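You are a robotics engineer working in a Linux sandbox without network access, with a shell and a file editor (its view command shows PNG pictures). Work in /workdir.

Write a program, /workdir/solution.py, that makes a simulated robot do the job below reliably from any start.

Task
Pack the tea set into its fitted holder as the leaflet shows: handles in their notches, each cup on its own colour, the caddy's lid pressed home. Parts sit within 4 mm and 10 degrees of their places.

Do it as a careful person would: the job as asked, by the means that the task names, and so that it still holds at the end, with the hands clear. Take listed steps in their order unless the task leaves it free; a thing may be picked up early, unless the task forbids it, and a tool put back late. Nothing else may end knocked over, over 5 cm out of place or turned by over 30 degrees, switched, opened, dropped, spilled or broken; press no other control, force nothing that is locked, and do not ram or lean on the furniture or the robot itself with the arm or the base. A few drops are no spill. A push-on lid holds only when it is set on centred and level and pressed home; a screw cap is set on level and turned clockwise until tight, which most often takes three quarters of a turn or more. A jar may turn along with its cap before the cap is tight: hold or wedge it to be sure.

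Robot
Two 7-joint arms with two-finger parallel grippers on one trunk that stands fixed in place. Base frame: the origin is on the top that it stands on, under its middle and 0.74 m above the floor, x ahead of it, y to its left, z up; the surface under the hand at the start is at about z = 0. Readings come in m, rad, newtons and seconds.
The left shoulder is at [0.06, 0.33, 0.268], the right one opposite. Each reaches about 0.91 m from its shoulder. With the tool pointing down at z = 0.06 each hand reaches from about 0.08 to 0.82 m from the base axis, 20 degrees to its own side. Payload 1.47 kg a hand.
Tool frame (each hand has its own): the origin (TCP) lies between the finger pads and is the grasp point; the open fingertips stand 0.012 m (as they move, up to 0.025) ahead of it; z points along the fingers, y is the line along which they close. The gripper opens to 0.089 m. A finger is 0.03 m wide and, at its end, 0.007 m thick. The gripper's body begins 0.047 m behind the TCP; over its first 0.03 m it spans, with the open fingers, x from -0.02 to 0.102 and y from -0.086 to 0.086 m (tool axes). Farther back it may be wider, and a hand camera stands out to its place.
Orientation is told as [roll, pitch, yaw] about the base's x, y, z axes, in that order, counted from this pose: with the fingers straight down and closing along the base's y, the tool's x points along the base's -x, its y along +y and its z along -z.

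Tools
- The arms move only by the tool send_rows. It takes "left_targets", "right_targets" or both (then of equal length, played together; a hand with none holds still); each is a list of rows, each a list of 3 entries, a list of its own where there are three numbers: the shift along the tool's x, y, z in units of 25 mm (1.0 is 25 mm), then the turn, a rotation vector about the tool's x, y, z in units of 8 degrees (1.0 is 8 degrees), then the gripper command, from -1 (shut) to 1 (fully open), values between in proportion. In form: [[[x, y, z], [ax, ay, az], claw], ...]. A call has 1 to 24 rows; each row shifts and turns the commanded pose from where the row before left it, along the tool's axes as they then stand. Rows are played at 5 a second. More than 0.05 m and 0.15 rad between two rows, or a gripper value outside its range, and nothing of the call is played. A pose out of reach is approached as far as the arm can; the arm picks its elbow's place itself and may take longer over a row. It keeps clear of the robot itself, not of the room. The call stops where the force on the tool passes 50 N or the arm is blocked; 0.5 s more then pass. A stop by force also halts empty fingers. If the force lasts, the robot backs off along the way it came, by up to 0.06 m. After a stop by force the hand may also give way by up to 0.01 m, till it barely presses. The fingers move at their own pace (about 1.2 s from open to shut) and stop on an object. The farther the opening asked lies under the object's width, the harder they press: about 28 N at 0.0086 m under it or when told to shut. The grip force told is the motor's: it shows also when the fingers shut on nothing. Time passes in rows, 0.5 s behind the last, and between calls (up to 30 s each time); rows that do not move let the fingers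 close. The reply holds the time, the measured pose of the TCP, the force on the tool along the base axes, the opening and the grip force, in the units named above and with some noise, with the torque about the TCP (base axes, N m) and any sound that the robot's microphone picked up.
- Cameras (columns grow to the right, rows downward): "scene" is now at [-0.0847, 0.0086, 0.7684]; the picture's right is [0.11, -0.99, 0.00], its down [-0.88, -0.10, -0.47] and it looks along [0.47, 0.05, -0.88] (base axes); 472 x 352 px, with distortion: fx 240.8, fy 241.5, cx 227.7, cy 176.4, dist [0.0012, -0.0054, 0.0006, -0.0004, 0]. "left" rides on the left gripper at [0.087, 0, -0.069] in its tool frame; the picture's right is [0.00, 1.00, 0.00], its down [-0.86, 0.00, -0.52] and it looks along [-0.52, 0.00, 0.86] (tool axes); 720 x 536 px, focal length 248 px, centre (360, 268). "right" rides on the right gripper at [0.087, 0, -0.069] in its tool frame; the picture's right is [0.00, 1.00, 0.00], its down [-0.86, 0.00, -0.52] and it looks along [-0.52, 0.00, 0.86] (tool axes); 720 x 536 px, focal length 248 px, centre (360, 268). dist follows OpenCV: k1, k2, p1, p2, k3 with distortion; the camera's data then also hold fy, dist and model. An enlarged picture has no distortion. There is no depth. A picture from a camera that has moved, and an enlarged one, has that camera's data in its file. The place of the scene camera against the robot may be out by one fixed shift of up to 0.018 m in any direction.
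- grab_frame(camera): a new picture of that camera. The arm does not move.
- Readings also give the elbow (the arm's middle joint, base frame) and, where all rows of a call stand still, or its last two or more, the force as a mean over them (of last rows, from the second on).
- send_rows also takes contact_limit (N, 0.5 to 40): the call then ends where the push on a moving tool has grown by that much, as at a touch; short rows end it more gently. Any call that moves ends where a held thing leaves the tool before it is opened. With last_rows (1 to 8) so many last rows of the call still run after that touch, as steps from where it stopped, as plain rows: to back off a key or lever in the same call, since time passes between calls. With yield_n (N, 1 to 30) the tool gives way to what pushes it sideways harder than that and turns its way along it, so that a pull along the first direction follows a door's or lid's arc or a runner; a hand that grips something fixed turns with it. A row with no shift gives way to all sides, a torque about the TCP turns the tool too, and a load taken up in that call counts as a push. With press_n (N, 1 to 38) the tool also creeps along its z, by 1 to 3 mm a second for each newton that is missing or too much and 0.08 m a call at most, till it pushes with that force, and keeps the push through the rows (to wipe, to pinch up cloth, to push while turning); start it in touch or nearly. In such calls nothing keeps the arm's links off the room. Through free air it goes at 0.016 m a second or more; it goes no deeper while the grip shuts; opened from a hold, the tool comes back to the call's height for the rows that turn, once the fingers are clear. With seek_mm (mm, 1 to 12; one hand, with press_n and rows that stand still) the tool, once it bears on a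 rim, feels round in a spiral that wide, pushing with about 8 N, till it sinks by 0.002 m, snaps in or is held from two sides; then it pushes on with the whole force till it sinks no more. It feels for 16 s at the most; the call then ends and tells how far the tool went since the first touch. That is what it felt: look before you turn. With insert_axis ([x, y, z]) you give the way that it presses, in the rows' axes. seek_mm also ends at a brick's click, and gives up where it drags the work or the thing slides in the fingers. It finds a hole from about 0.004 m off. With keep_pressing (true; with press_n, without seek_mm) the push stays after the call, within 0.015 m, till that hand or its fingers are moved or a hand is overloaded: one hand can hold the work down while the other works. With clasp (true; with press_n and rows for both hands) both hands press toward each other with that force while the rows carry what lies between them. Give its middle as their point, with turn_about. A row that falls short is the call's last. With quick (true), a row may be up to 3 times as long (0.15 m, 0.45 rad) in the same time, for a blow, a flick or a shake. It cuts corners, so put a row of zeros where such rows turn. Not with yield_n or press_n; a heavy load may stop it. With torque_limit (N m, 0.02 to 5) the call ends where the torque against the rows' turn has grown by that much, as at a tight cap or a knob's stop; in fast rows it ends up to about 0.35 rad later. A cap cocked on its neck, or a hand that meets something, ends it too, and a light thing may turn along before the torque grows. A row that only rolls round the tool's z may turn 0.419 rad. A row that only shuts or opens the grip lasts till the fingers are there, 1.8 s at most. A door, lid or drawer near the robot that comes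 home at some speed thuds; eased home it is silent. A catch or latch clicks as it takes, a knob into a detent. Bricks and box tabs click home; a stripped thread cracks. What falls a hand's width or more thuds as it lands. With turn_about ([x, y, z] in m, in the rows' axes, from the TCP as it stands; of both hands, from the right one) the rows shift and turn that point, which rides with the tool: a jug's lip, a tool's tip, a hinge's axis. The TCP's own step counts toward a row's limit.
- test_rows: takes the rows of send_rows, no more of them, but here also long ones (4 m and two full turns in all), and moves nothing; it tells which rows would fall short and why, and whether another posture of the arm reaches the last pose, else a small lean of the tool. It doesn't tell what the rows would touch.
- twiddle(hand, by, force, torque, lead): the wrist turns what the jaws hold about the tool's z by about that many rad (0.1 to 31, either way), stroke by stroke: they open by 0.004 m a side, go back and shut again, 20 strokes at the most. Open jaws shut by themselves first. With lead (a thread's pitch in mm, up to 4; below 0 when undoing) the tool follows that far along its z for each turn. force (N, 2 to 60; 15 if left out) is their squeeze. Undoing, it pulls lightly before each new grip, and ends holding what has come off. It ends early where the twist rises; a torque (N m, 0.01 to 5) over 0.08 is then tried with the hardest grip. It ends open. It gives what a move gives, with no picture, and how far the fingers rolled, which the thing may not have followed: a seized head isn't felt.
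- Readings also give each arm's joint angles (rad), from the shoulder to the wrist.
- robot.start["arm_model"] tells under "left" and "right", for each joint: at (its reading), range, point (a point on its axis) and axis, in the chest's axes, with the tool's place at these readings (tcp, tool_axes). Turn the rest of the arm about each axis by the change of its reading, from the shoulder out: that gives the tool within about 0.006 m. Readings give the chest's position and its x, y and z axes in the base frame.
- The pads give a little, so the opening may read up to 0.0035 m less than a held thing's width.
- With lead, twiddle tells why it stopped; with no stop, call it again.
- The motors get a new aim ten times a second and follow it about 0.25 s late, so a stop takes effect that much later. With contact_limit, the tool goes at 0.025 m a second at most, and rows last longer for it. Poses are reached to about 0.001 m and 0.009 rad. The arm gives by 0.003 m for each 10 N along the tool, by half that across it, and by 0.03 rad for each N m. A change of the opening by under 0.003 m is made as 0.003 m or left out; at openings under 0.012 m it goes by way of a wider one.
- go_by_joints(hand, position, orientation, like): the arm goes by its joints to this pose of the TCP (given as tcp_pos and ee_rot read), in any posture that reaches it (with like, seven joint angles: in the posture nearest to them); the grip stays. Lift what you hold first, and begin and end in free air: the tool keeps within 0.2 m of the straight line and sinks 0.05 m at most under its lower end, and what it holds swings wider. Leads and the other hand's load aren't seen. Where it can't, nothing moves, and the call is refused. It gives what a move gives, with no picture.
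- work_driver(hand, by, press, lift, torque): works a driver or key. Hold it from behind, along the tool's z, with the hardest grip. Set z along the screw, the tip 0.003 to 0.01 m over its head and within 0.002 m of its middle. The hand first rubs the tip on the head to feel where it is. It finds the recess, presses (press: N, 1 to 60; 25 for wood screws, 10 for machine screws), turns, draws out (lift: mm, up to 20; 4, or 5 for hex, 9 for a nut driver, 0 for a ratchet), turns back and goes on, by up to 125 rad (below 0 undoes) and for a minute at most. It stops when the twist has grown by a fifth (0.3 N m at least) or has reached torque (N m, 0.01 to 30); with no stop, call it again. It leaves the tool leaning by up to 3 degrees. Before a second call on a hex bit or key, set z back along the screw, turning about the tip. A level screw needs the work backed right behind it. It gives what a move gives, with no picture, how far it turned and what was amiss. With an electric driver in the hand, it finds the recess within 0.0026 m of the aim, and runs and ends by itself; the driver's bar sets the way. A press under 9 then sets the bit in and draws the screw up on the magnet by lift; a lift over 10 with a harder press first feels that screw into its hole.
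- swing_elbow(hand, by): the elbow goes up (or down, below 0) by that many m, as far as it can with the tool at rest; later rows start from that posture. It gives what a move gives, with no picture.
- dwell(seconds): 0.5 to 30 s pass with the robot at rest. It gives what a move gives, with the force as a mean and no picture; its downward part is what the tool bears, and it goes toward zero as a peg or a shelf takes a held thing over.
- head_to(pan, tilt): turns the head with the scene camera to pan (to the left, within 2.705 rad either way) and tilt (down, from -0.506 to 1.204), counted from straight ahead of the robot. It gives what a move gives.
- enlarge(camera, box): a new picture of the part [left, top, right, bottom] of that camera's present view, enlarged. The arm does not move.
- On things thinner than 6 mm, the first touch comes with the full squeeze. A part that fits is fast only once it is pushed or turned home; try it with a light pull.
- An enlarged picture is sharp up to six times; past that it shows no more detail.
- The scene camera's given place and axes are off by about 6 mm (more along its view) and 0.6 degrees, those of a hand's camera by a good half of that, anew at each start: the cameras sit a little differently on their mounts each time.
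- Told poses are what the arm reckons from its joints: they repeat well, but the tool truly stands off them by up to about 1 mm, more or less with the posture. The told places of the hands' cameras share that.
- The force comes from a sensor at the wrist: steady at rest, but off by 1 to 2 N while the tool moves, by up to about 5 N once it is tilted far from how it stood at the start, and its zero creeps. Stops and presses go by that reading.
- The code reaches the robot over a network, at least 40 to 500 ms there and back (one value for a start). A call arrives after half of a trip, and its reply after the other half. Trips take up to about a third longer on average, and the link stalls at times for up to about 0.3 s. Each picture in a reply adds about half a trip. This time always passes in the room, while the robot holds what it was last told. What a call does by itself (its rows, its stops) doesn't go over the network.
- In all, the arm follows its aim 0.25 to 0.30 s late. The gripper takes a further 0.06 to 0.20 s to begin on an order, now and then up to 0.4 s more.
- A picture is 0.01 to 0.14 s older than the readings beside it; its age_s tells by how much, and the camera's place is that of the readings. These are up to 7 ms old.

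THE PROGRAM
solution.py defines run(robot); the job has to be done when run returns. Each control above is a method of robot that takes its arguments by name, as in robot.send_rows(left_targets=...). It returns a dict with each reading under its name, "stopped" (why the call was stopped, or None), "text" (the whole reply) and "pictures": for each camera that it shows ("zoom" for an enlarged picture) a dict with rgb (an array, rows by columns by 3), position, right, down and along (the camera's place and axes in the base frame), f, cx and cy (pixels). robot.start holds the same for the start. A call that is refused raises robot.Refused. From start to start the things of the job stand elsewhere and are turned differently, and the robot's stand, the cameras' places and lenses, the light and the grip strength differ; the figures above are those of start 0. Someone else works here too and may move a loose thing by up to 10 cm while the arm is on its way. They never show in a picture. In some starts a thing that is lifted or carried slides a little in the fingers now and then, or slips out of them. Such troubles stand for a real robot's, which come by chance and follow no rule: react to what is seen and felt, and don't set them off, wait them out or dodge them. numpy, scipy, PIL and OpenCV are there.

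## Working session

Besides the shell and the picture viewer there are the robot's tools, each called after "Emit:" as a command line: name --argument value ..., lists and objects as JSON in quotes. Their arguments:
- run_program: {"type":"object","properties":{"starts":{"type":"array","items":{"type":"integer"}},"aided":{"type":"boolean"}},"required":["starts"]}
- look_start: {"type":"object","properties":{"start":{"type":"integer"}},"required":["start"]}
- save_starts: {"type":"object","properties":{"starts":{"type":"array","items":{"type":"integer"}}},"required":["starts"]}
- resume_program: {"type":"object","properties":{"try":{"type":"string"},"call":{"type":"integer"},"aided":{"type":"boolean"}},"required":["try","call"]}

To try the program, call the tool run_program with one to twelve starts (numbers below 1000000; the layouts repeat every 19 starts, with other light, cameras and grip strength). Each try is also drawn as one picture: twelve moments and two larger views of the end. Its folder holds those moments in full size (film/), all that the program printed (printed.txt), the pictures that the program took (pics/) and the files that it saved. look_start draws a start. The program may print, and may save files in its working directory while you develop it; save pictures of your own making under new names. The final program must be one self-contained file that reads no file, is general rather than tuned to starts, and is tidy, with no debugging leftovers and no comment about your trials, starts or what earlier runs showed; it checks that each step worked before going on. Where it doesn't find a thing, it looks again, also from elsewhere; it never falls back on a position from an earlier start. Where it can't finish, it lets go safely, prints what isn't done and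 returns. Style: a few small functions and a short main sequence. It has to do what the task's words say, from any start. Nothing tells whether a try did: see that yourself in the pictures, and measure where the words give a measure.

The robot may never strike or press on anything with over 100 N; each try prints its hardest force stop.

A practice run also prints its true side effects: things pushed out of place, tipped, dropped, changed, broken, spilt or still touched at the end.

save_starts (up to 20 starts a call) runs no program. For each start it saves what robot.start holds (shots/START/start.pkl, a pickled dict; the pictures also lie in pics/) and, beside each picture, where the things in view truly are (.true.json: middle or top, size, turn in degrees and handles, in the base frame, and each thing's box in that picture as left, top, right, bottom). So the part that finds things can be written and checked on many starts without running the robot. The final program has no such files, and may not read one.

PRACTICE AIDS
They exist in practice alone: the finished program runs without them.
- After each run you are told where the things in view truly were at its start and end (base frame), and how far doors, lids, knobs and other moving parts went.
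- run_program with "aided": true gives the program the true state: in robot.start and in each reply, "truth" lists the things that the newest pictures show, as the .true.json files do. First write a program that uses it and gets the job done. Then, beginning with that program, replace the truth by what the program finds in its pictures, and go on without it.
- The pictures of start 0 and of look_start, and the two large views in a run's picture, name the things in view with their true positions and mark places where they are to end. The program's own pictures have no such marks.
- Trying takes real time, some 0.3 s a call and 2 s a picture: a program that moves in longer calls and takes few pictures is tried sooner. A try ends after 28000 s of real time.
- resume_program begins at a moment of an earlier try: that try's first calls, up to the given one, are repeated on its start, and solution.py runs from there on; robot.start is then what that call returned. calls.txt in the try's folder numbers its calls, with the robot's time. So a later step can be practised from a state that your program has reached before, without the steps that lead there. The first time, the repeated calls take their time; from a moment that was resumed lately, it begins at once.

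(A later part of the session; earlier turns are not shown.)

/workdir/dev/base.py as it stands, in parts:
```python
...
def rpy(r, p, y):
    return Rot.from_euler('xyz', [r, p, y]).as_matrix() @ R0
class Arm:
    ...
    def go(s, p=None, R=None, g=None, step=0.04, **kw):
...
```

Emit:
run_program --starts '[0]'

```text
start 0: the program ran to its end; ended at 16 s after 15 calls; force stops 0; side effects: none; picture: runs/003_start0/film.png
truly, at the start (base frame, m): clay teapot middle [0.466, 0.24, 0.032], turned -78.0 degrees; deep infuser middle [0.422, 0.442, 0.021], turned -43.0 degrees; clay teapot lid middle [0.494, 0.377, 0.02], turned -177.0 degrees; white pitcher middle [0.239, 0.248, 0.035], turned -170.0 degrees; shallow sieve middle [0.225, 0.421, 0.015], turned -51.0 degrees; small white cup middle [0.404, -0.357, 0.024], turned -133.0 degrees; small green cup middle [0.39, -0.255, 0.024], turned 153.0 degrees; small blue cup middle [0.289, -0.247, 0.024], turned 37.0 degrees; small yellow cup middle [0.379, -0.179, 0.024], turned -105.0 degrees; red tea caddy middle [0.445, -0.18, 0.034], turned -90.0 degrees; bamboo tongs middle [0.493, -0.035, 0.014], turned -80.0 degrees; gold caddy lid middle [0.182, -0.081, 0.011], turned -14.0 degrees; tea set leaflet middle [0.625, 0.03, 0.133], turned -90.0 degrees; fitted tea holder middle [0.32, 0.03, 0.02], turned -90.0 degrees; tea board middle [0.35, 0.03, 0.003], turned -90.0 degrees
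truly, at the end (base frame, m): clay teapot middle [0.466, 0.24, 0.032], turned -78.0 degrees; deep infuser middle [0.422, 0.442, 0.021], turned -43.0 degrees; clay teapot lid middle [0.494, 0.377, 0.02], turned -177.0 degrees; white pitcher middle [0.239, 0.248, 0.035], turned -170.0 degrees; shallow sieve middle [0.225, 0.421, 0.015], turned -51.0 degrees; small white cup middle [0.404, -0.357, 0.024], turned -133.0 degrees; small green cup middle [0.39, -0.255, 0.024], turned 153.0 degrees; small blue cup middle [0.289, -0.247, 0.024], turned 37.0 degrees; small yellow cup middle [0.379, -0.179, 0.024], turned -105.0 degrees; red tea caddy middle [0.445, -0.18, 0.034], turned -90.0 degrees; bamboo tongs middle [0.493, -0.035, 0.014], turned -80.0 degrees; gold caddy lid middle [0.182, -0.081, 0.011], turned -14.0 degrees; fitted tea holder middle [0.32, 0.03, 0.02], turned -90.0 degrees; tea board middle [0.35, 0.03, 0.003], turned -90.0 degrees; tea set leaflet middle [0.625, 0.03, 0.133], turned -90.0 degrees
, -0.486, 0.496]
chest position: [-0.0001, 0.0, 0.2681]
chest axes: [[1.0, 0.0, 0.0], [0.0, 1.0, 0.0], [0.0, 0.0, 1.0]]
head pan, tilt: [0.04, 0.848] []
dict_keys(['stopped', 'text', 'taken', 'pictures']) taken
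3.52 times; it has an f, cx and cy of its own {'position': array([-0.0661,  0.0038,  0.7881]), 'right': array([ 0.0405, -0.9992,  0.    ]), 'down': array([-0.7499, -0.0304, -0.6609]), 'along': array([ 0.6604,  0.0267, -0.7505]), 'f': 846.8, 'cx': 234.1, 'cy': 252.3, 'age_s': 0.033, 'rgb': (351, 472, 3)}
left go [0.42 0.03 0.36] -> [0.4205, 0.0296, 0.36] [-0.002, -0.201, 0.002] None 9.8 []
4.47 times; it has an f, cx and cy of its own {'position': array([0.3234, 0.0282, 0.4103]), 'right': array([-2.0e-04,  1.0e+00, -3.6e-03]), 'down': array([0.7339, 0.0027, 0.6792]), 'along': array([ 0.6792, -0.0024, -0.7339]), 'f': 1109.9, 'cx': 717.3, 'cy': 929.1, 'age_s': 0.034, 'rgb': (536, 720, 3)}
4.47 times; it has an f, cx and cy of its own {'position': array([0.3234, 0.0282, 0.4104]), 'right': array([-2.0e-04,  1.0e+00, -3.7e-03]), 'down': array([0.7338, 0.0028, 0.6793]), 'along': array([ 0.6793, -0.0025, -0.7338]), 'f': 1109.9, 'cx': 2.7, 'cy': 929.1, 'age_s': 0.031, 'rgb': (536, 720, 3)}
4.47 times; it has an f, cx and cy of its own {'position': array([0.3234, 0.0282, 0.4104]), 'right': array([-2.0e-04,  1.0e+00, -3.6e-03]), 'down': array([0.7338, 0.0027, 0.6793]), 'along': array([ 0.6793, -0.0025, -0.7338]), 'f': 1109.9, 'cx': 717.3, 'cy': 482.4, 'age_s': 0.05, 'rgb': (536, 720, 3)}
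4.47 times; it has an f, cx and cy of its own {'position': array([0.3234, 0.0281, 0.4103]), 'right': array([-2.0e-04,  1.0e+00, -3.6e-03]), 'down': array([0.7339, 0.0027, 0.6793]), 'along': array([ 0.6793, -0.0024, -0.7339]), 'f': 1109.9, 'cx': 2.7, 'cy': 482.4, 'age_s': 0.033, 'rgb': (536, 720, 3)}
4.47 times; it has an f, cx and cy of its own {'position': array([0.3234, 0.0282, 0.4103]), 'right': array([-3.0e-04,  1.0e+00, -3.6e-03]), 'down': array([0.7338, 0.0027, 0.6793]), 'along': array([ 0.6793, -0.0024, -0.7338]), 'f': 1109.9, 'cx': 717.3, 'cy': 35.7, 'age_s': 0.023, 'rgb': (536, 720, 3)}
4.47 times; it has an f, cx and cy of its own {'position': array([0.3234, 0.0282, 0.4103]), 'right': array([-3.0e-04,  1.0e+00, -3.6e-03]), 'down': array([0.7338, 0.0027, 0.6793]), 'along': array([ 0.6793, -0.0024, -0.7338]), 'f': 1109.9, 'cx': 2.7, 'cy': 35.7, 'age_s': 0.043, 'rgb': (536, 720, 3)}
left go [0.38 0.03 0.15] -> [0.3801, 0.0305, 0.1494] [0.002, 0.002, 0.002] None 15.2 []
```

```bash
cd /workdir; ls -R runs/003_start0; cat runs/003_start0/printed.txt | head -60; cat runs/003_start0/calls.txt
```

```text
runs/003_start0:
calls.txt
film
film.png
pics
printed.txt
solution.py

runs/003_start0/film:
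00_0s.png
01_0s.png
02_6s.png
03_6s.png
04_6s.png
05_6s.png
06_6s.png
07_11s.png
08_11s.png
09_11s.png
10_16s.png
11_16s.png

runs/003_start0/pics:
000_left.json
000_left.png
000_right.json
000_right.png
000_scene.json
000_scene.png
005_scene.json
005_scene.png
006_zoom.json
006_zoom.png
008_left.json
008_left.png
009_zoom.json
009_zoom.png
010_zoom.json
010_zoom.png
011_zoom.json
011_zoom.png
013_zoom.json
013_zoom.png
014_zoom.json
014_zoom.png
015_zoom.json
015_zoom.png
017_left.json
017_left.png
left go [0.35 0.4  0.3 ] -> [0.3493, 0.4004, 0.3] [-0.005, -0.002, 0.0] None 2.1 []
time_s: 2.1
left_tcp_pos: [0.3493, 0.4004, 0.3]
left_ee_rot: [-0.005, -0.002, 0.0]
left_contact_force: [0.0, 0.2, 0.2]
left_ft_torque: [-0.02, 0.02, 0.0]
left_grip_width: 0.0888
left_finger_force: 0.1
left_joint angles: [0.567, -0.787, -0.569, 2.37, -0.389, 1.477, -2.962]
left_elbow: [-0.0729, 0.4479, 0.506]
right_tcp_pos: [0.3728, -0.1219, 0.3409]
right_ee_rot: [0.003, 0.001, -0.009]
right_contact_force: [-0.1, -0.1, 0.3]
right_ft_torque: [0.02, -0.01, 0.0]
right_grip_width: 0.0888
right_finger_force: 0.1
right_joint angles: [1.066, -0.38, -0.389, 2.063, -0.14, 1.435, -2.412]
right_elbow: [0.0471, -0.396, 0.558]
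left joints allow a turn about the tool's z of: [1.222, -6.283]
chest position: [-0.0001, 0.0, 0.2681]
chest axes: [[1.0, 0.0, 0.0], [0.0, 1.0, 0.0], [0.0, 0.0, 1.0]]
head pan, tilt: [0.113, 1.079]
right go [ 0.35 -0.35  0.3 ] -> [0.3493, -0.3503, 0.3003] [0.005, 0.003, -0.009] None 4.5 []
time_s: 6.0
left_tcp_pos: [0.3492, 0.4001, 0.2998]
left_ee_rot: [-0.002, 0.0, 0.0]
left_contact_force: [0.1, 0.2, -0.2]
left_ft_torque: [-0.03, 0.01, -0.01]
left_grip_width: 0.0888
left_finger_force: 0.0
left_joint angles: [0.567, -0.784, -0.567, 2.37, -0.389, 1.478, -2.96]
left_elbow: [-0.0731, 0.4479, 0.5072]
right_tcp_pos: [0.3494, -0.3502, 0.3002]
right_ee_rot: [0.003, 0.001, -0.007]
right_contact_force: [-0.2, 0.2, 0.5]
right_ft_torque: [-0.03, -0.03, 0.0]
right_grip_width: 0.0888
right_finger_force: 0.0
right_joint angles: [0.799, -0.841, -0.593, 2.379, -0.426, 1.517, -2.733]
right_elbow: [-0.0509, -0.486, 0.496]
chest position: [-0.0001, 0.0, 0.2681]
chest axes: [[1.0, 0.0, 0.0], [0.0, 1.0, 0.0], [0.0, 0.0, 1.0]]
head pan, tilt: [0.04, 0.848] []
dict_keys(['stopped', 'text', 'taken', 'pictures']) taken
3.52 times; it has an f, cx and cy of its own {'position': array([-0.0661,  0.0038,  0.7881]), 'right': array([ 0.0405, -0.9992,  0.    ]), 'down': array([-0.7499, -0.0304, -0.6609]), 'along': array([ 0.6604,  0.0267, -0.7505]), 'f': 846.8, 'cx': 234.1, 'cy': 252.3, 'age_s': 0.033, 'rgb': (351, 472, 3)}
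left go [0.42 0.03 0.36] -> [0.4205, 0.0296, 0.36] [-0.002, -0.201, 0.002] None 9.8 []
4.47 times; it has an f, cx and cy of its own {'position': array([0.3234, 0.0282, 0.4103]), 'right': array([-2.0e-04,  1.0e+00, -3.6e-03]), 'down': array([0.7339, 0.0027, 0.6792]), 'along': array([ 0.6792, -0.0024, -0.7339]), 'f': 1109.9, 'cx': 717.3, 'cy': 929.1, 'age_s': 0.034, 'rgb': (536, 720, 3)}
4.47 times; it has an f, cx and cy of its own {'position': array([0.3234, 0.0282, 0.4104]), 'right': array([-2.0e-04,  1.0e+00, -3.7e-03]), 'down': array([0.7338, 0.0028, 0.6793]), 'along': array([ 0.6793, -0.0025, -0.7338]), 'f': 1109.9, 'cx': 2.7, 'cy': 929.1, 'age_s': 0.031, 'rgb': (536, 720, 3)}
4.47 times; it has an f, cx and cy of its own {'position': array([0.3234, 0.0282, 0.4104]), 'right': array([-2.0e-04,  1.0e+00, -3.6e-03]), 'down': array([0.7338, 0.0027, 0.6793]), 'along': array([ 0.6793, -0.0025, -0.7338]), 'f': 1109.9, 'cx': 717.3, 'cy': 482.4, 'age_s': 0.05, 'rgb': (536, 720, 3)}
4.47 times; it has an f, cx and cy of its own {'position': array([0.3234, 0.0281, 0.4103]), 'right': array([-2.0e-04,  1.0e+00, -3.6e-03]), 'down': array([0.7339, 0.0027, 0.6793]), 'along': array([ 0.6793, -0.0024, -0.7339]), 'f': 1109.9, 'cx': 2.7, 'cy': 482.4, 'age_s': 0.033, 'rgb': (536, 720, 3)}
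4.47 times; it has an f, cx and cy of its own {'position': array([0.3234, 0.0282, 0.4103]), 'right': array([-3.0e-04,  1.0e+00, -3.6e-03]), 'down': array([0.7338, 0.0027, 0.6793]), 'along': array([ 0.6793, -0.0024, -0.7338]), 'f': 1109.9, 'cx': 717.3, 'cy': 35.7, 'age_s': 0.023, 'rgb': (536, 720, 3)}
4.47 times; it has an f, cx and cy of its own {'position': array([0.3234, 0.0282, 0.4103]), 'right': array([-3.0e-04,  1.0e+00, -3.6e-03]), 'down': array([0.7338, 0.0027, 0.6793]), 'along': array([ 0.6793, -0.0024, -0.7338]), 'f': 1109.9, 'cx': 2.7, 'cy': 35.7, 'age_s': 0.043, 'rgb': (536, 720, 3)}
left go [0.38 0.03 0.15] -> [0.3801, 0.0305, 0.1494] [0.002, 0.002, 0.002] None 15.2 []
1 2.1 s send_rows
2 4.5 s send_rows
3 6.0 s head_to
4 6.3 s grab_frame
5 6.7 s enlarge
6 9.8 s send_rows
7 10.2 s grab_frame
8 10.6 s enlarge
9 11.0 s enlarge
10 11.4 s enlarge
11 11.9 s enlarge
12 12.4 s enlarge
13 12.8 s enlarge
14 15.2 s send_rows
15 15.5 s grab_frame
```

View /workdir/runs/003_start0/film.png

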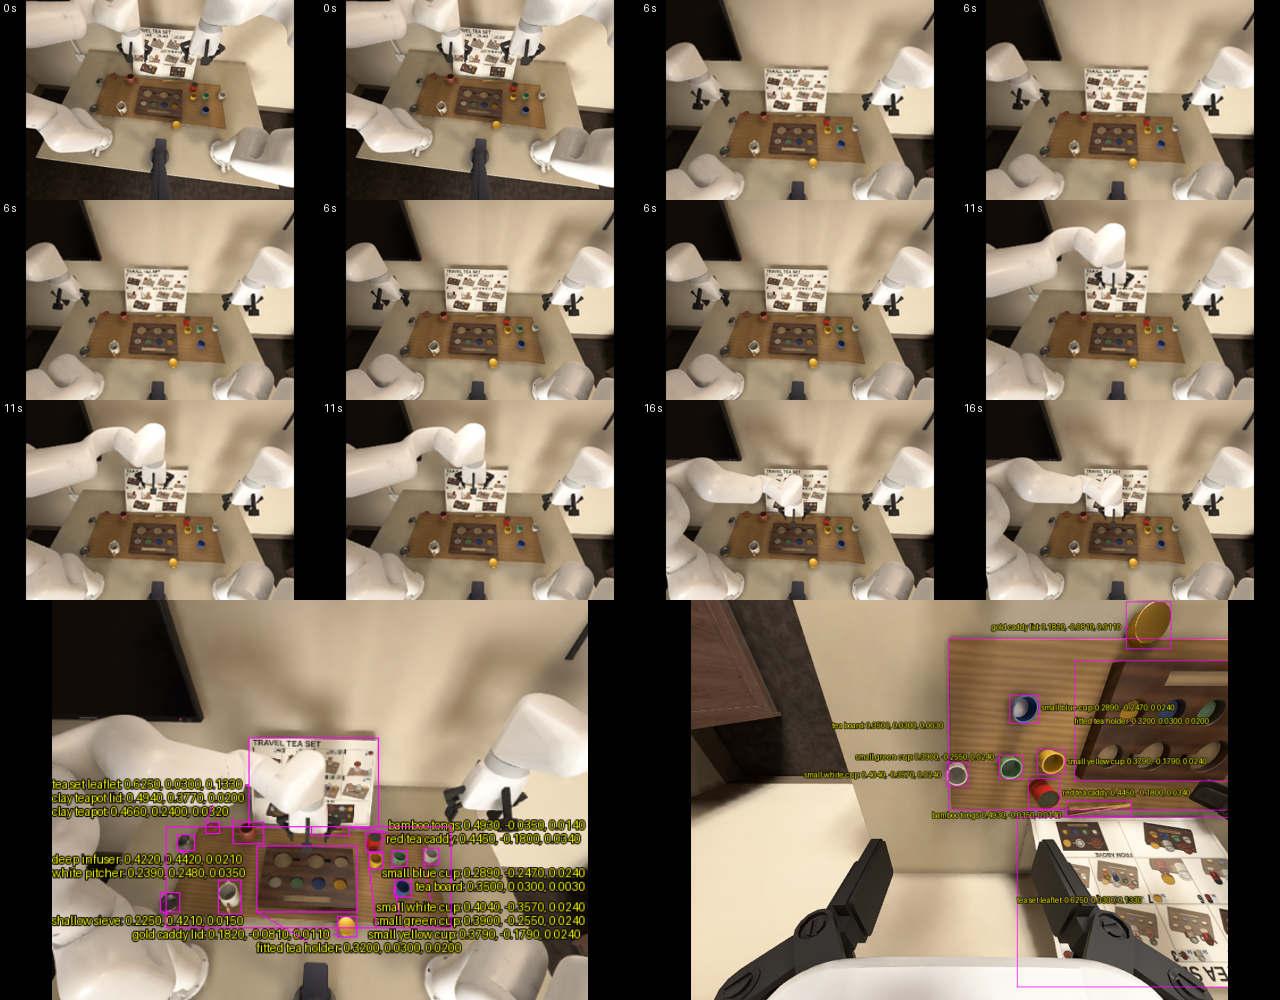

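```bash
cd /workdir; python3 -c "
from PIL import Image
d='runs/003_start0/pics/'
Image.open(d+'006_zoom.png').resize((1416,1053),Image.LANCZOS).save('view/a.png')
W=Image.new('RGB',(1440,536*3))
for k,n in enumerate(['009','010','011','013','014','015']): W.paste(Image.open(d+n+'_zoom.png'),((k%2)*720,(k//2)*536))
W.rotate(180).save('view/b.png')
"
```

```text
(no output)
```

View /workdir/view/a.png

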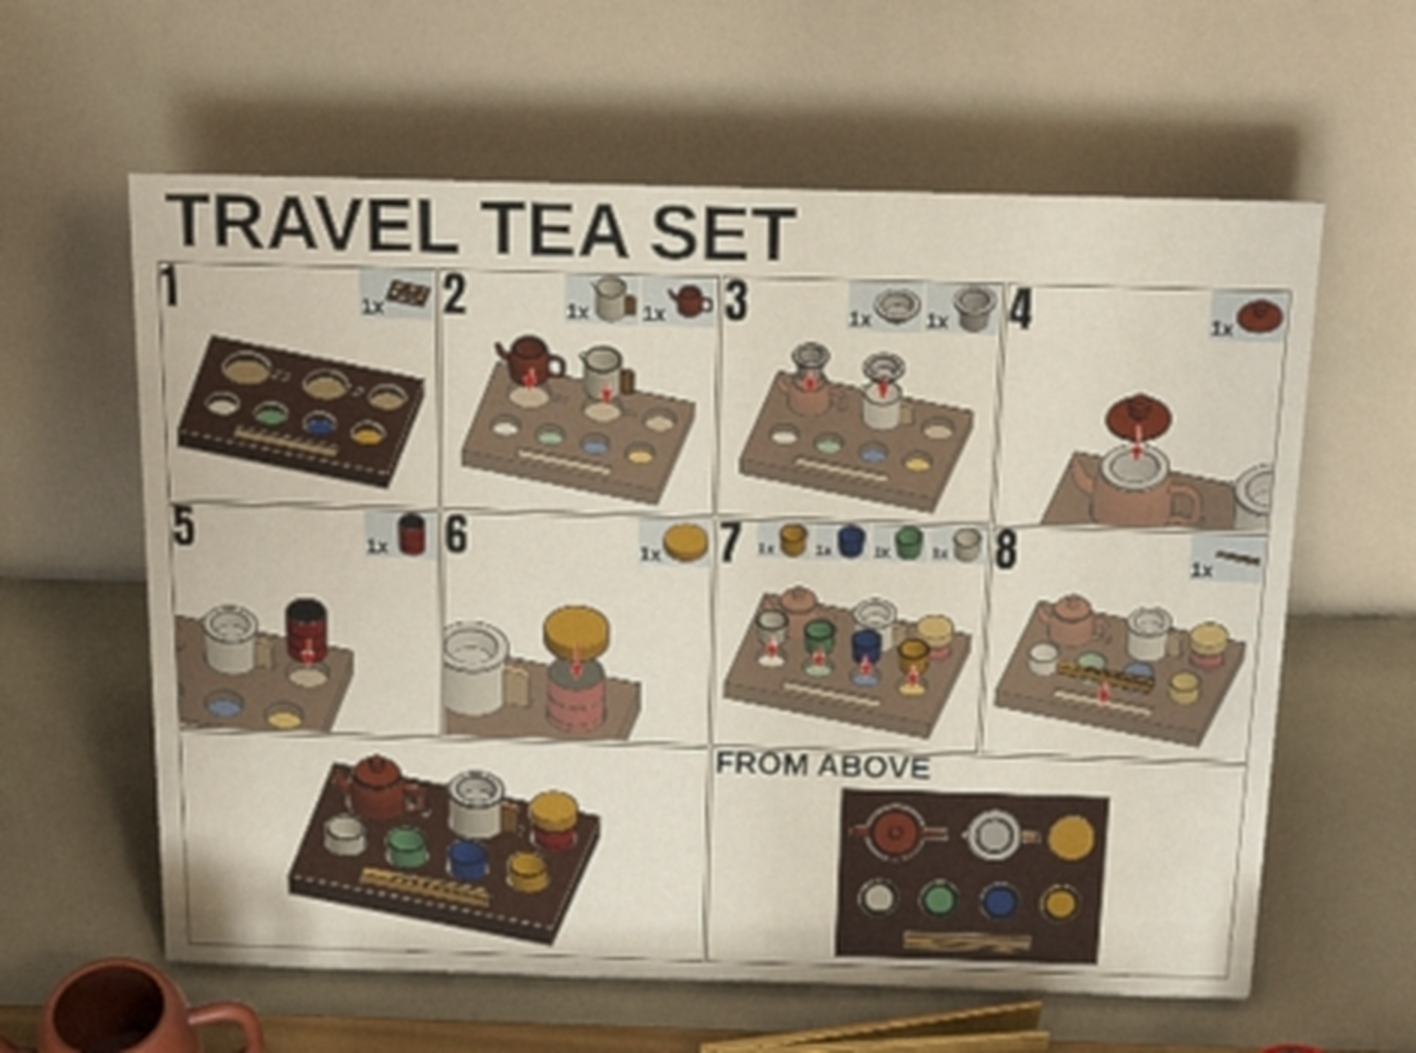

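View /workdir/view/b.png

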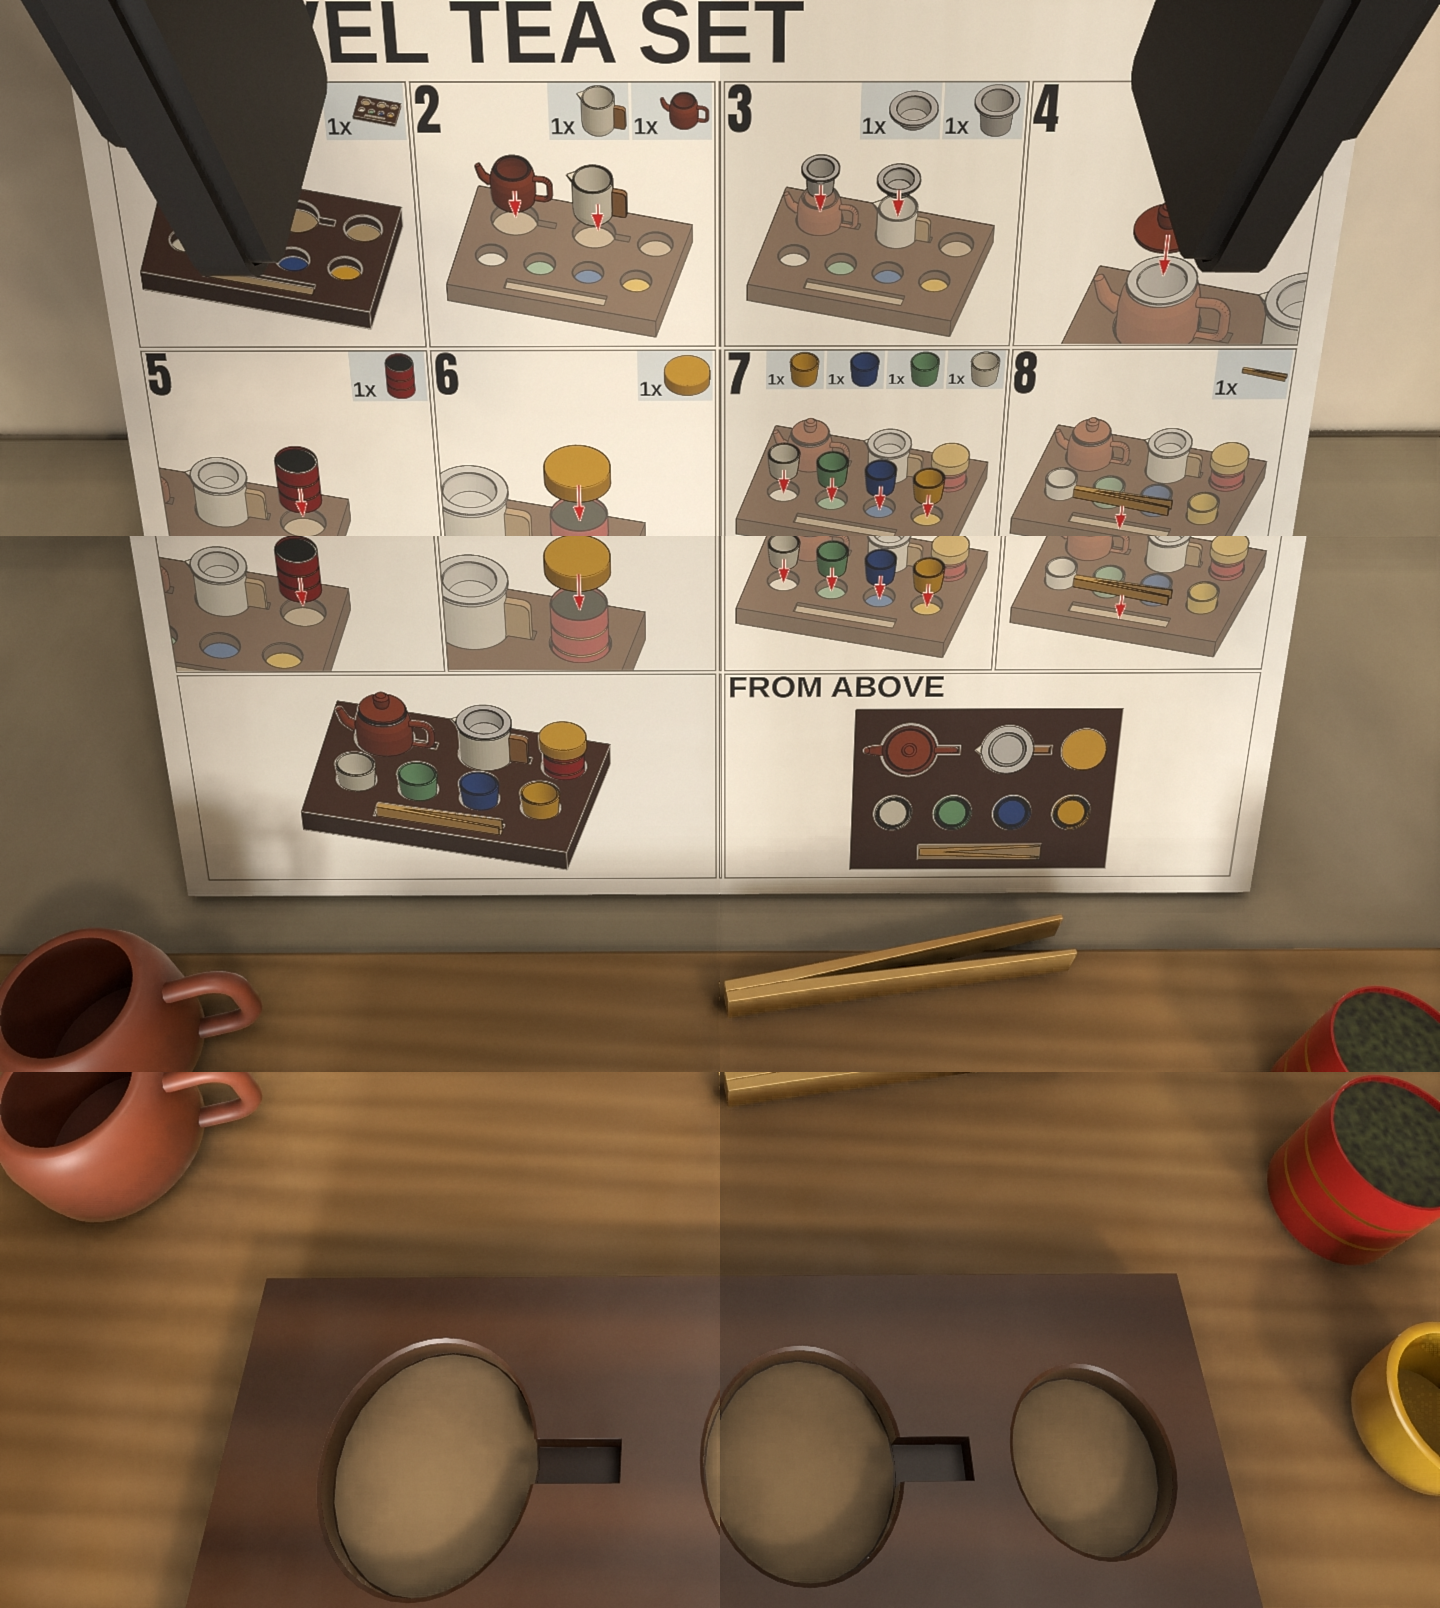

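```bash
cd /workdir; cat >> dev/base.py <<'EOF'
import pickle
CAM_P = np.array([0.087, 0, -0.069])
def zoom_at(robot, arm, P, half, tag, store):
    """enlarge round the world point P"""
    c = arm.p + arm.R @ CAM_P
    along = arm.R @ np.array([-0.518, 0, 0.855]); right = arm.R[:, 1]; down = np.cross(along, right)
    f = robot.start['pictures'][arm.side]['f']
    pts = np.array(P) + half * np.array([[1,0,0],[-1,0,0],[0,1,0],[0,-1,0],[0,0,.7],[0,0,-.7]]) - c
    u = 360 + f * (pts @ right) / (pts @ along); v = 268 + f * (pts @ down) / (pts @ along)
    box = [max(0, u.min()), max(0, v.min()), min(720, u.max()), min(536, v.max())]
    z = robot.enlarge(camera=arm.side, box=[int(b) for b in box])
    pic = z['pictures']['zoom']
    store.append(dict(tag=tag, side=arm.side, pic=pic, tcp=arm.last[arm.side + '_tcp_pos'], rot=arm.last[arm.side + '_ee_rot'], width=arm.last[arm.side + '_grip_width']))
    return pic
EOF
cat dev/base.py > solution.py; cat >> solution.py <<'EOF'
def run(robot):
    L, R = Arm(robot, 'left'), Arm(robot, 'right')
    T = {t['name']: t for t in robot.start['truth']} if isinstance(robot.start['truth'], list) else robot.start['truth']
    print(T)
    S = []
    R.go([0.35, -0.35, 0.30])
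    H = np.array(T['fitted tea holder']['centre'])
    def holder(A):
        for yaw in (0, 90, 180, 270):
            Rm = rpy(0, 0, np.radians(yaw))
            A.go(H * [1, 1, 0] + [0, 0, 0.25] - Rm @ [0.06, 0, 0], Rm)
            zoom_at(robot, A, H + [0, 0, 0.014], 0.15, f'holder{yaw}', S)
            if A is L:
                for dx in (-0.045, 0.045):
                    for dy in (-0.07, 0.07):
                        zoom_at(robot, A, H + [dx, dy, 0.014], 0.075, f'holderq{yaw}', S)
        A.go(None, rpy(0, 0, np.radians(135))); A.go(None, rpy(0, 0, 0))
        zoom_at(robot, A, A.p + A.R @ [0, 0, 0.01], 0.06, 'fingers', S)
    def things(A, names):
        for n in names:
            c = np.array(T[n]['centre']); half = T[n]['size'][0] * 0.5 + 0.015
            A.go([c[0] + (0.087 if c[0] < 0.42 else 0.03), c[1], 0.17], rpy(0, 0, 0))
            zoom_at(robot, A, c, half, n + ' top', S)
            if c[0] > 0.3:
                A.go([c[0] - 0.06, c[1], 0.115], rpy(0, -0.35, 0))
            else:
                A.go([c[0] + 0.06, c[1], 0.17], rpy(0, 0, np.radians(90)))
                A.go([c[0] + 0.06, c[1], 0.115], rpy(0, -0.35, np.radians(179)))
            zoom_at(robot, A, c, half, n + ' side', S)
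            A.go(A.p * [1, 1, 0] + [0, 0, 0.17], rpy(0, 0, 0))
    holder(L)
    things(L, ['bamboo tongs', 'clay teapot', 'clay teapot lid', 'deep infuser', 'shallow sieve', 'white pitcher'])
    L.go([0.35, 0.35, 0.30])
    holder(R)
    things(R, ['red tea caddy', 'small yellow cup', 'small white cup', 'small green cup', 'small blue cup', 'gold caddy lid'])
    pickle.dump(S, open('views.pkl', 'wb'))
EOF
```

```text
(no output)
```

Emit:
run_program --starts '[14]' --aided true

```text
start 14: the program ran to its end; ended at 141 s after 103 calls; force stops 0; side effects: none; picture: runs/004_start14/film.png
truly, at the start (base frame, m): clay teapot middle [0.425, 0.201, 0.032], turned 110.0 degrees; deep infuser middle [0.35, 0.301, 0.024], turned -180.0 degrees; clay teapot lid middle [0.428, 0.378, 0.02], turned 29.0 degrees; white pitcher middle [0.233, 0.221, 0.035], turned 119.0 degrees; shallow sieve middle [0.307, 0.367, 0.015], turned -176.0 degrees; small white cup middle [0.427, -0.417, 0.024], turned -53.0 degrees; small green cup middle [0.329, -0.32, 0.024], turned -28.0 degrees; small blue cup middle [0.288, -0.396, 0.024], turned -62.0 degrees; small yellow cup middle [0.327, -0.211, 0.024], turned -108.0 degrees; red tea caddy middle [0.434, -0.201, 0.034], turned 154.0 degrees; bamboo tongs middle [0.465, -0.02, 0.014], turned -90.0 degrees; gold caddy lid middle [0.255, -0.26, 0.014], turned 87.0 degrees; tea set leaflet middle [0.633, 0.062, 0.133], turned -90.0 degrees; fitted tea holder middle [0.32, -0.02, 0.02], turned -90.0 degrees; tea board middle [0.35, -0.02, 0.003], turned -90.0 degrees
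truly, at the end (base frame, m): clay teapot middle [0.425, 0.201, 0.032], turned 110.0 degrees; deep infuser middle [0.35, 0.301, 0.024], turned -180.0 degrees; clay teapot lid middle [0.428, 0.378, 0.02], turned 29.0 degrees; white pitcher middle [0.233, 0.221, 0.035], turned 119.0 degrees; shallow sieve middle [0.307, 0.367, 0.015], turned -176.0 degrees; small white cup middle [0.427, -0.417, 0.024], turned -53.0 degrees; small green cup middle [0.329, -0.32, 0.024], turned -28.0 degrees; small blue cup middle [0.288, -0.396, 0.024], turned -62.0 degrees; small yellow cup middle [0.327, -0.211, 0.024], turned -108.0 degrees; red tea caddy middle [0.434, -0.201, 0.034], turned 154.0 degrees; bamboo tongs middle [0.465, -0.02, 0.014], turned -90.0 degrees; gold caddy lid middle [0.255, -0.26, 0.014], turned 87.0 degrees; fitted tea holder middle [0.32, -0.02, 0.02], turned -90.0 degrees; tea board middle [0.35, -0.02, 0.003], turned -90.0 degrees; tea set leaflet middle [0.633, 0.062, 0.133], turned -90.0 degrees
 None 73.9 []
right go [ 0.38 -0.02  0.25] -> [0.3799, -0.0192, 0.249] [-0.003, 0.0, -0.003] None 76.5 []
right go [0.32 0.04 0.25] -> [0.3203, 0.0401, 0.249] [0.002, -0.005, 1.567] None 79.9 []
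right go [ 0.26 -0.02  0.25] -> [0.3079, 0.0287, 0.2495] [0.003, -0.007, 1.852] None 81.6 []
right go [ 0.32 -0.08  0.25] -> [0.3069, 0.0279, 0.2495] [-0.004, -0.002, 1.854] None 82.8 []
right go [ 0.32 -0.08  0.25] -> [0.307, 0.0279, 0.2488] [0.002, 0.0, -0.499] None 87.2 []
right go [ 0.32 -0.08  0.25] -> [0.3069, 0.0276, 0.2486] [0.003, 0.0, -2.855] None 91.5 []
right go [ 0.464 -0.201  0.17 ] -> [0.1343, 0.1036, 0.1695] [0.005, 0.002, -2.855] None 93.7 []
right go [ 0.374 -0.201  0.115] -> [0.2193, 0.129, 0.1151] [0.002, -0.344, -2.854] None 97.0 []
right go [ 0.374 -0.201  0.17 ] -> [0.2196, 0.1289, 0.1697] [-0.002, -0.003, -2.856] None 98.7 []
right go [ 0.414 -0.211  0.17 ] -> [0.1781, 0.127, 0.1694] [0.0, -0.002, -2.854] None 99.9 []
right go [ 0.267 -0.211  0.115] -> [0.3192, 0.17, 0.1161] [0.0, -0.351, -2.85] None 101.8 []
right go [ 0.267 -0.211  0.17 ] -> [0.3206, 0.1683, 0.17] [-0.003, -0.004, -2.855] None 103.4 []
right go [ 0.457 -0.417  0.17 ] -> [0.1632, 0.2625, 0.1697] [-0.002, 0.002, -2.855] None 106.2 []
right go [ 0.367 -0.417  0.115] -> [0.2247, 0.2804, 0.1308] [0.002, -0.246, -2.855] None 108.0 []
right go [ 0.367 -0.417  0.17 ] -> [0.2191, 0.2788, 0.1845] [0.0, 0.096, -2.855] None 109.6 []
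right go [ 0.416 -0.32   0.17 ] -> [0.1992, 0.1717, 0.18] [-0.005, 0.106, -2.855] None 111.0 []
right go [ 0.269 -0.32   0.115] -> [0.33, 0.2105, 0.1447] [-0.003, -0.211, -2.854] None 113.0 []
right go [ 0.269 -0.32   0.17 ] -> [0.3222, 0.2082, 0.1995] [-0.004, 0.138, -2.855] None 114.8 []
right go [ 0.375 -0.396  0.17 ] -> [0.2005, 0.2513, 0.1843] [-0.002, 0.14, -2.855] None 116.3 []
right go [ 0.348 -0.396  0.17 ] -> [0.2253, 0.2593, 0.1886] [0.136, 0.002, -1.283] None 119.8 []
right go [ 0.348 -0.396  0.115] -> [0.2281, 0.2603, 0.1663] [0.187, -0.215, -0.688] None 121.7 []
right go [ 0.348 -0.396  0.17 ] -> [0.2281, 0.2478, 0.2202] [-0.187, -0.126, 2.534] None 127.4 []
right go [ 0.342 -0.26   0.17 ] -> [0.1544, 0.1365, 0.1938] [-0.189, -0.127, 2.534] None 128.9 []
right go [ 0.315 -0.26   0.17 ] -> [0.1765, 0.1215, 0.1909] [-0.127, 0.183, -2.205] None 132.4 []
right go [ 0.315 -0.26   0.115] -> [0.177, 0.1344, 0.1376] [0.185, -0.215, -0.686] None 135.5 []
right go [ 0.315 -0.26   0.17 ] -> [0.1765, 0.1216, 0.1912] [-0.183, -0.126, 2.532] None 141.2 []
```

```bash
cd /workdir; grep -v "^{" runs/004_start14/printed.txt | cut -c1-220 | head -60; ls runs/004_start14
```

```text
right go [ 0.35 -0.35  0.3 ] -> [0.349, -0.3505, 0.2992] [0.002, -0.003, -0.002] None 1.7 []
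left go [ 0.38 -0.02  0.25] -> [0.3798, -0.0191, 0.2508] [0.0, 0.0, 0.0] None 4.0 []
left go [0.32 0.04 0.25] -> [0.3201, 0.0397, 0.2506] [-0.001, 0.004, 1.571] None 9.5 []
left go [ 0.26 -0.02  0.25] -> [0.2598, -0.0199, 0.2498] [-0.005, 0.0, -3.138] None 14.2 []
left go [ 0.32 -0.08  0.25] -> [0.3204, -0.0799, 0.2505] [0.0, 0.0, -1.571] None 18.9 []
left go [ 0.32 -0.08  0.25] -> [0.32, -0.08, 0.25] [-0.002, -0.001, 2.358] None 24.5 []
left go [ 0.32 -0.08  0.25] -> [0.3197, -0.0797, 0.2504] [-0.002, 0.0, 0.0] None 28.7 []
left go [ 0.495 -0.02   0.17 ] -> [0.4954, -0.0194, 0.17] [-0.004, 0.004, 0.003] None 30.9 []
left go [ 0.405 -0.02   0.115] -> [0.4058, -0.02, 0.1156] [0.002, -0.352, 0.004] None 32.6 []
left go [ 0.405 -0.02   0.17 ] -> [0.405, -0.0202, 0.1704] [-0.002, -0.005, 0.002] None 34.2 []
left go [0.455 0.201 0.17 ] -> [0.4543, 0.2012, 0.1699] [-0.004, 0.004, 0.0] None 36.2 []
left go [0.365 0.201 0.115] -> [0.365, 0.2008, 0.1162] [0.002, -0.352, 0.002] None 37.9 []
left go [0.365 0.201 0.17 ] -> [0.3641, 0.2004, 0.1704] [0.002, 0.002, 0.0] None 39.6 []
left go [0.458 0.378 0.17 ] -> [0.458, 0.3778, 0.1711] [0.003, 0.003, -0.002] None 41.5 []
left go [0.368 0.378 0.115] -> [0.3679, 0.3772, 0.116] [-0.002, -0.353, 0.005] None 43.1 []
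left go [0.368 0.378 0.17 ] -> [0.3677, 0.3781, 0.1703] [0.001, 0.0, 0.002] None 44.8 []
left go [0.437 0.301 0.17 ] -> [0.4365, 0.3016, 0.17] [0.001, 0.002, 0.002] None 46.9 []
left go [0.29  0.301 0.115] -> [0.2953, 0.3012, 0.1182] [-0.005, -0.34, 0.004] None 49.3 []
left go [0.29  0.301 0.17 ] -> [0.2961, 0.3015, 0.1729] [0.0, 0.012, 0.005] None 51.0 []
left go [0.394 0.367 0.17 ] -> [0.4001, 0.3673, 0.1707] [0.0, 0.014, 0.005] None 53.3 []
left go [0.247 0.367 0.115] -> [0.2705, 0.3668, 0.1255] [0.0, -0.292, -0.002] None 55.4 []
left go [0.247 0.367 0.17 ] -> [0.274, 0.3667, 0.1808] [0.0, 0.058, 0.0] None 57.2 []
left go [0.32  0.221 0.17 ] -> [0.3464, 0.2215, 0.1761] [-0.002, 0.056, 0.002] None 59.8 []
left go [0.293 0.221 0.17 ] -> [0.3193, 0.2218, 0.1772] [0.061, -0.004, 1.574] None 63.2 []
left go [0.293 0.221 0.115] -> [0.3168, 0.2218, 0.1222] [-0.002, -0.408, 3.124] None 66.5 []
left go [0.293 0.221 0.17 ] -> [0.3192, 0.221, 0.1777] [0.002, 0.056, 0.002] None 72.2 []
left go [0.35 0.35 0.3 ] -> [0.3837, 0.3507, 0.304] [0.0, 0.056, 0.004] None 73.9 []
right go [ 0.38 -0.02  0.25] -> [0.3799, -0.0192, 0.249] [-0.003, 0.0, -0.003] None 76.5 []
right go [0.32 0.04 0.25] -> [0.3203, 0.0401, 0.249] [0.002, -0.005, 1.567] None 79.9 []
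right go [ 0.26 -0.02  0.25] -> [0.3079, 0.0287, 0.2495] [0.003, -0.007, 1.852] None 81.6 []
right go [ 0.32 -0.08  0.25] -> [0.3069, 0.0279, 0.2495] [-0.004, -0.002, 1.854] None 82.8 []
right go [ 0.32 -0.08  0.25] -> [0.307, 0.0279, 0.2488] [0.002, 0.0, -0.499] None 87.2 []
right go [ 0.32 -0.08  0.25] -> [0.3069, 0.0276, 0.2486] [0.003, 0.0, -2.855] None 91.5 []
right go [ 0.464 -0.201  0.17 ] -> [0.1343, 0.1036, 0.1695] [0.005, 0.002, -2.855] None 93.7 []
right go [ 0.374 -0.201  0.115] -> [0.2193, 0.129, 0.1151] [0.002, -0.344, -2.854] None 97.0 []
right go [ 0.374 -0.201  0.17 ] -> [0.2196, 0.1289, 0.1697] [-0.002, -0.003, -2.856] None 98.7 []
right go [ 0.414 -0.211  0.17 ] -> [0.1781, 0.127, 0.1694] [0.0, -0.002, -2.854] None 99.9 []
right go [ 0.267 -0.211  0.115] -> [0.3192, 0.17, 0.1161] [0.0, -0.351, -2.85] None 101.8 []
right go [ 0.267 -0.211  0.17 ] -> [0.3206, 0.1683, 0.17] [-0.003, -0.004, -2.855] None 103.4 []
right go [ 0.457 -0.417  0.17 ] -> [0.1632, 0.2625, 0.1697] [-0.002, 0.002, -2.855] None 106.2 []
right go [ 0.367 -0.417  0.115] -> [0.2247, 0.2804, 0.1308] [0.002, -0.246, -2.855] None 108.0 []
right go [ 0.367 -0.417  0.17 ] -> [0.2191, 0.2788, 0.1845] [0.0, 0.096, -2.855] None 109.6 []
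right go [ 0.416 -0.32   0.17 ] -> [0.1992, 0.1717, 0.18] [-0.005, 0.106, -2.855] None 111.0 []
right go [ 0.269 -0.32   0.115] -> [0.33, 0.2105, 0.1447] [-0.003, -0.211, -2.854] None 113.0 []
right go [ 0.269 -0.32   0.17 ] -> [0.3222, 0.2082, 0.1995] [-0.004, 0.138, -2.855] None 114.8 []
right go [ 0.375 -0.396  0.17 ] -> [0.2005, 0.2513, 0.1843] [-0.002, 0.14, -2.855] None 116.3 []
right go [ 0.348 -0.396  0.17 ] -> [0.2253, 0.2593, 0.1886] [0.136, 0.002, -1.283] None 119.8 []
right go [ 0.348 -0.396  0.115] -> [0.2281, 0.2603, 0.1663] [0.187, -0.215, -0.688] None 121.7 []
right go [ 0.348 -0.396  0.17 ] -> [0.2281, 0.2478, 0.2202] [-0.187, -0.126, 2.534] None 127.4 []
right go [ 0.342 -0.26   0.17 ] -> [0.1544, 0.1365, 0.1938] [-0.189, -0.127, 2.534] None 128.9 []
right go [ 0.315 -0.26   0.17 ] -> [0.1765, 0.1215, 0.1909] [-0.127, 0.183, -2.205] None 132.4 []
right go [ 0.315 -0.26   0.115] -> [0.177, 0.1344, 0.1376] [0.185, -0.215, -0.686] None 135.5 []
right go [ 0.315 -0.26   0.17 ] -> [0.1765, 0.1216, 0.1912] [-0.183, -0.126, 2.532] None 141.2 []
calls.txt
film
film.png
pics
printed.txt
solution.py
views.pkl
```

```bash
cd /workdir; cat > dev/mont.py <<'EOF'
import pickle, sys
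from PIL import Image, ImageDraw
def mont(ims, path, cols=3, size=None, tags=None):
    ims=[Image.fromarray(i) if not isinstance(i,Image.Image) else i for i in ims]
    w,h=size or (max(i.size[0] for i in ims), max(i.size[1] for i in ims))
    W=Image.new('RGB',(w*cols,h*((len(ims)+cols-1)//cols)))
    for k,i in enumerate(ims):
        if size:
            s=min(w/i.size[0],h/i.size[1]); i=i.resize((int(i.size[0]*s),int(i.size[1]*s)),Image.LANCZOS)
        else: i=i.copy()
        if tags: ImageDraw.Draw(i).text((4,4),str(tags[k]),fill=(0,255,255))
        W.paste(i,((k%cols)*w,(k//cols)*h))
    W.save(path)
EOF
python3 -c "
import sys; sys.path.insert(0,'dev')
from mont import *
S=pickle.load(open('runs/004_start14/views.pkl','rb'))
for i,s in enumerate(S): print(i,s['tag'],s['side'],s['pic']['f'],s['pic']['rgb'].shape)
mont([s['pic']['rgb'] for s in S[21:33]],'view/a.png',4,(480,400),[s['tag'] for s in S[21:33]])
mont([S[i]['pic']['rgb'] for i in (0,5,10,20)],'view/b.png',2)
"
```

```text
0 holder0 left 493.3 (536, 720, 3)
1 holderq0 left 748.2 (536, 720, 3)
2 holderq0 left 748.2 (536, 720, 3)
3 holderq0 left 972.2 (536, 720, 3)
4 holderq0 left 972.2 (536, 720, 3)
5 holder90 left 493.3 (536, 720, 3)
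6 holderq90 left 870.5 (536, 720, 3)
7 holderq90 left 1065.5 (536, 720, 3)
8 holderq90 left 870.5 (536, 720, 3)
9 holderq90 left 1065.5 (536, 720, 3)
10 holder180 left 493.3 (536, 720, 3)
11 holderq180 left 972.2 (536, 720, 3)
12 holderq180 left 972.2 (536, 720, 3)
13 holderq180 left 748.2 (536, 720, 3)
14 holderq180 left 748.2 (536, 720, 3)
15 holder270 left 493.3 (536, 720, 3)
16 holderq270 left 1065.5 (536, 720, 3)
17 holderq270 left 870.5 (536, 720, 3)
18 holderq270 left 1065.5 (536, 720, 3)
19 holderq270 left 870.5 (536, 720, 3)
20 fingers left 571.6 (536, 720, 3)
21 bamboo tongs top left 708.4 (536, 720, 3)
22 bamboo tongs side left 924.9 (536, 720, 3)
23 clay teapot top left 802.3 (536, 720, 3)
24 clay teapot side left 1084.3 (536, 720, 3)
25 clay teapot lid top left 1496.5 (536, 720, 3)
26 clay teapot lid side left 2010.2 (536, 720, 3)
27 deep infuser top left 1057.0 (536, 720, 3)
28 deep infuser side left 1883.2 (536, 720, 3)
29 shallow sieve top left 1009.0 (536, 720, 3)
30 shallow sieve side left 1771.3 (536, 720, 3)
31 white pitcher top left 723.8 (536, 720, 3)
32 white pitcher side left 1335.1 (536, 720, 3)
33 holder0 right 493.3 (536, 720, 3)
34 holder90 right 493.3 (536, 720, 3)
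35 holder180 right 493.3 (536, 720, 3)
36 holder270 right 493.3 (536, 720, 3)
37 fingers right 571.6 (536, 720, 3)
38 red tea caddy top right 1513.5 (536, 720, 3)
39 red tea caddy side right 2010.2 (536, 720, 3)
40 small yellow cup top right 1178.6 (536, 720, 3)
41 small yellow cup side right 2104.8 (536, 720, 3)
42 small white cup top right 1585.5 (536, 720, 3)
43 small white cup side right 2104.8 (536, 720, 3)
44 small green cup top right 1178.6 (536, 720, 3)
45 small green cup side right 2104.8 (536, 720, 3)
46 small blue cup top right 1178.6 (536, 720, 3)
47 small blue cup side right 2104.8 (536, 720, 3)
48 gold caddy lid top right 1100.7 (536, 720, 3)
49 gold caddy lid side right 1944.6 (536, 720, 3)
```

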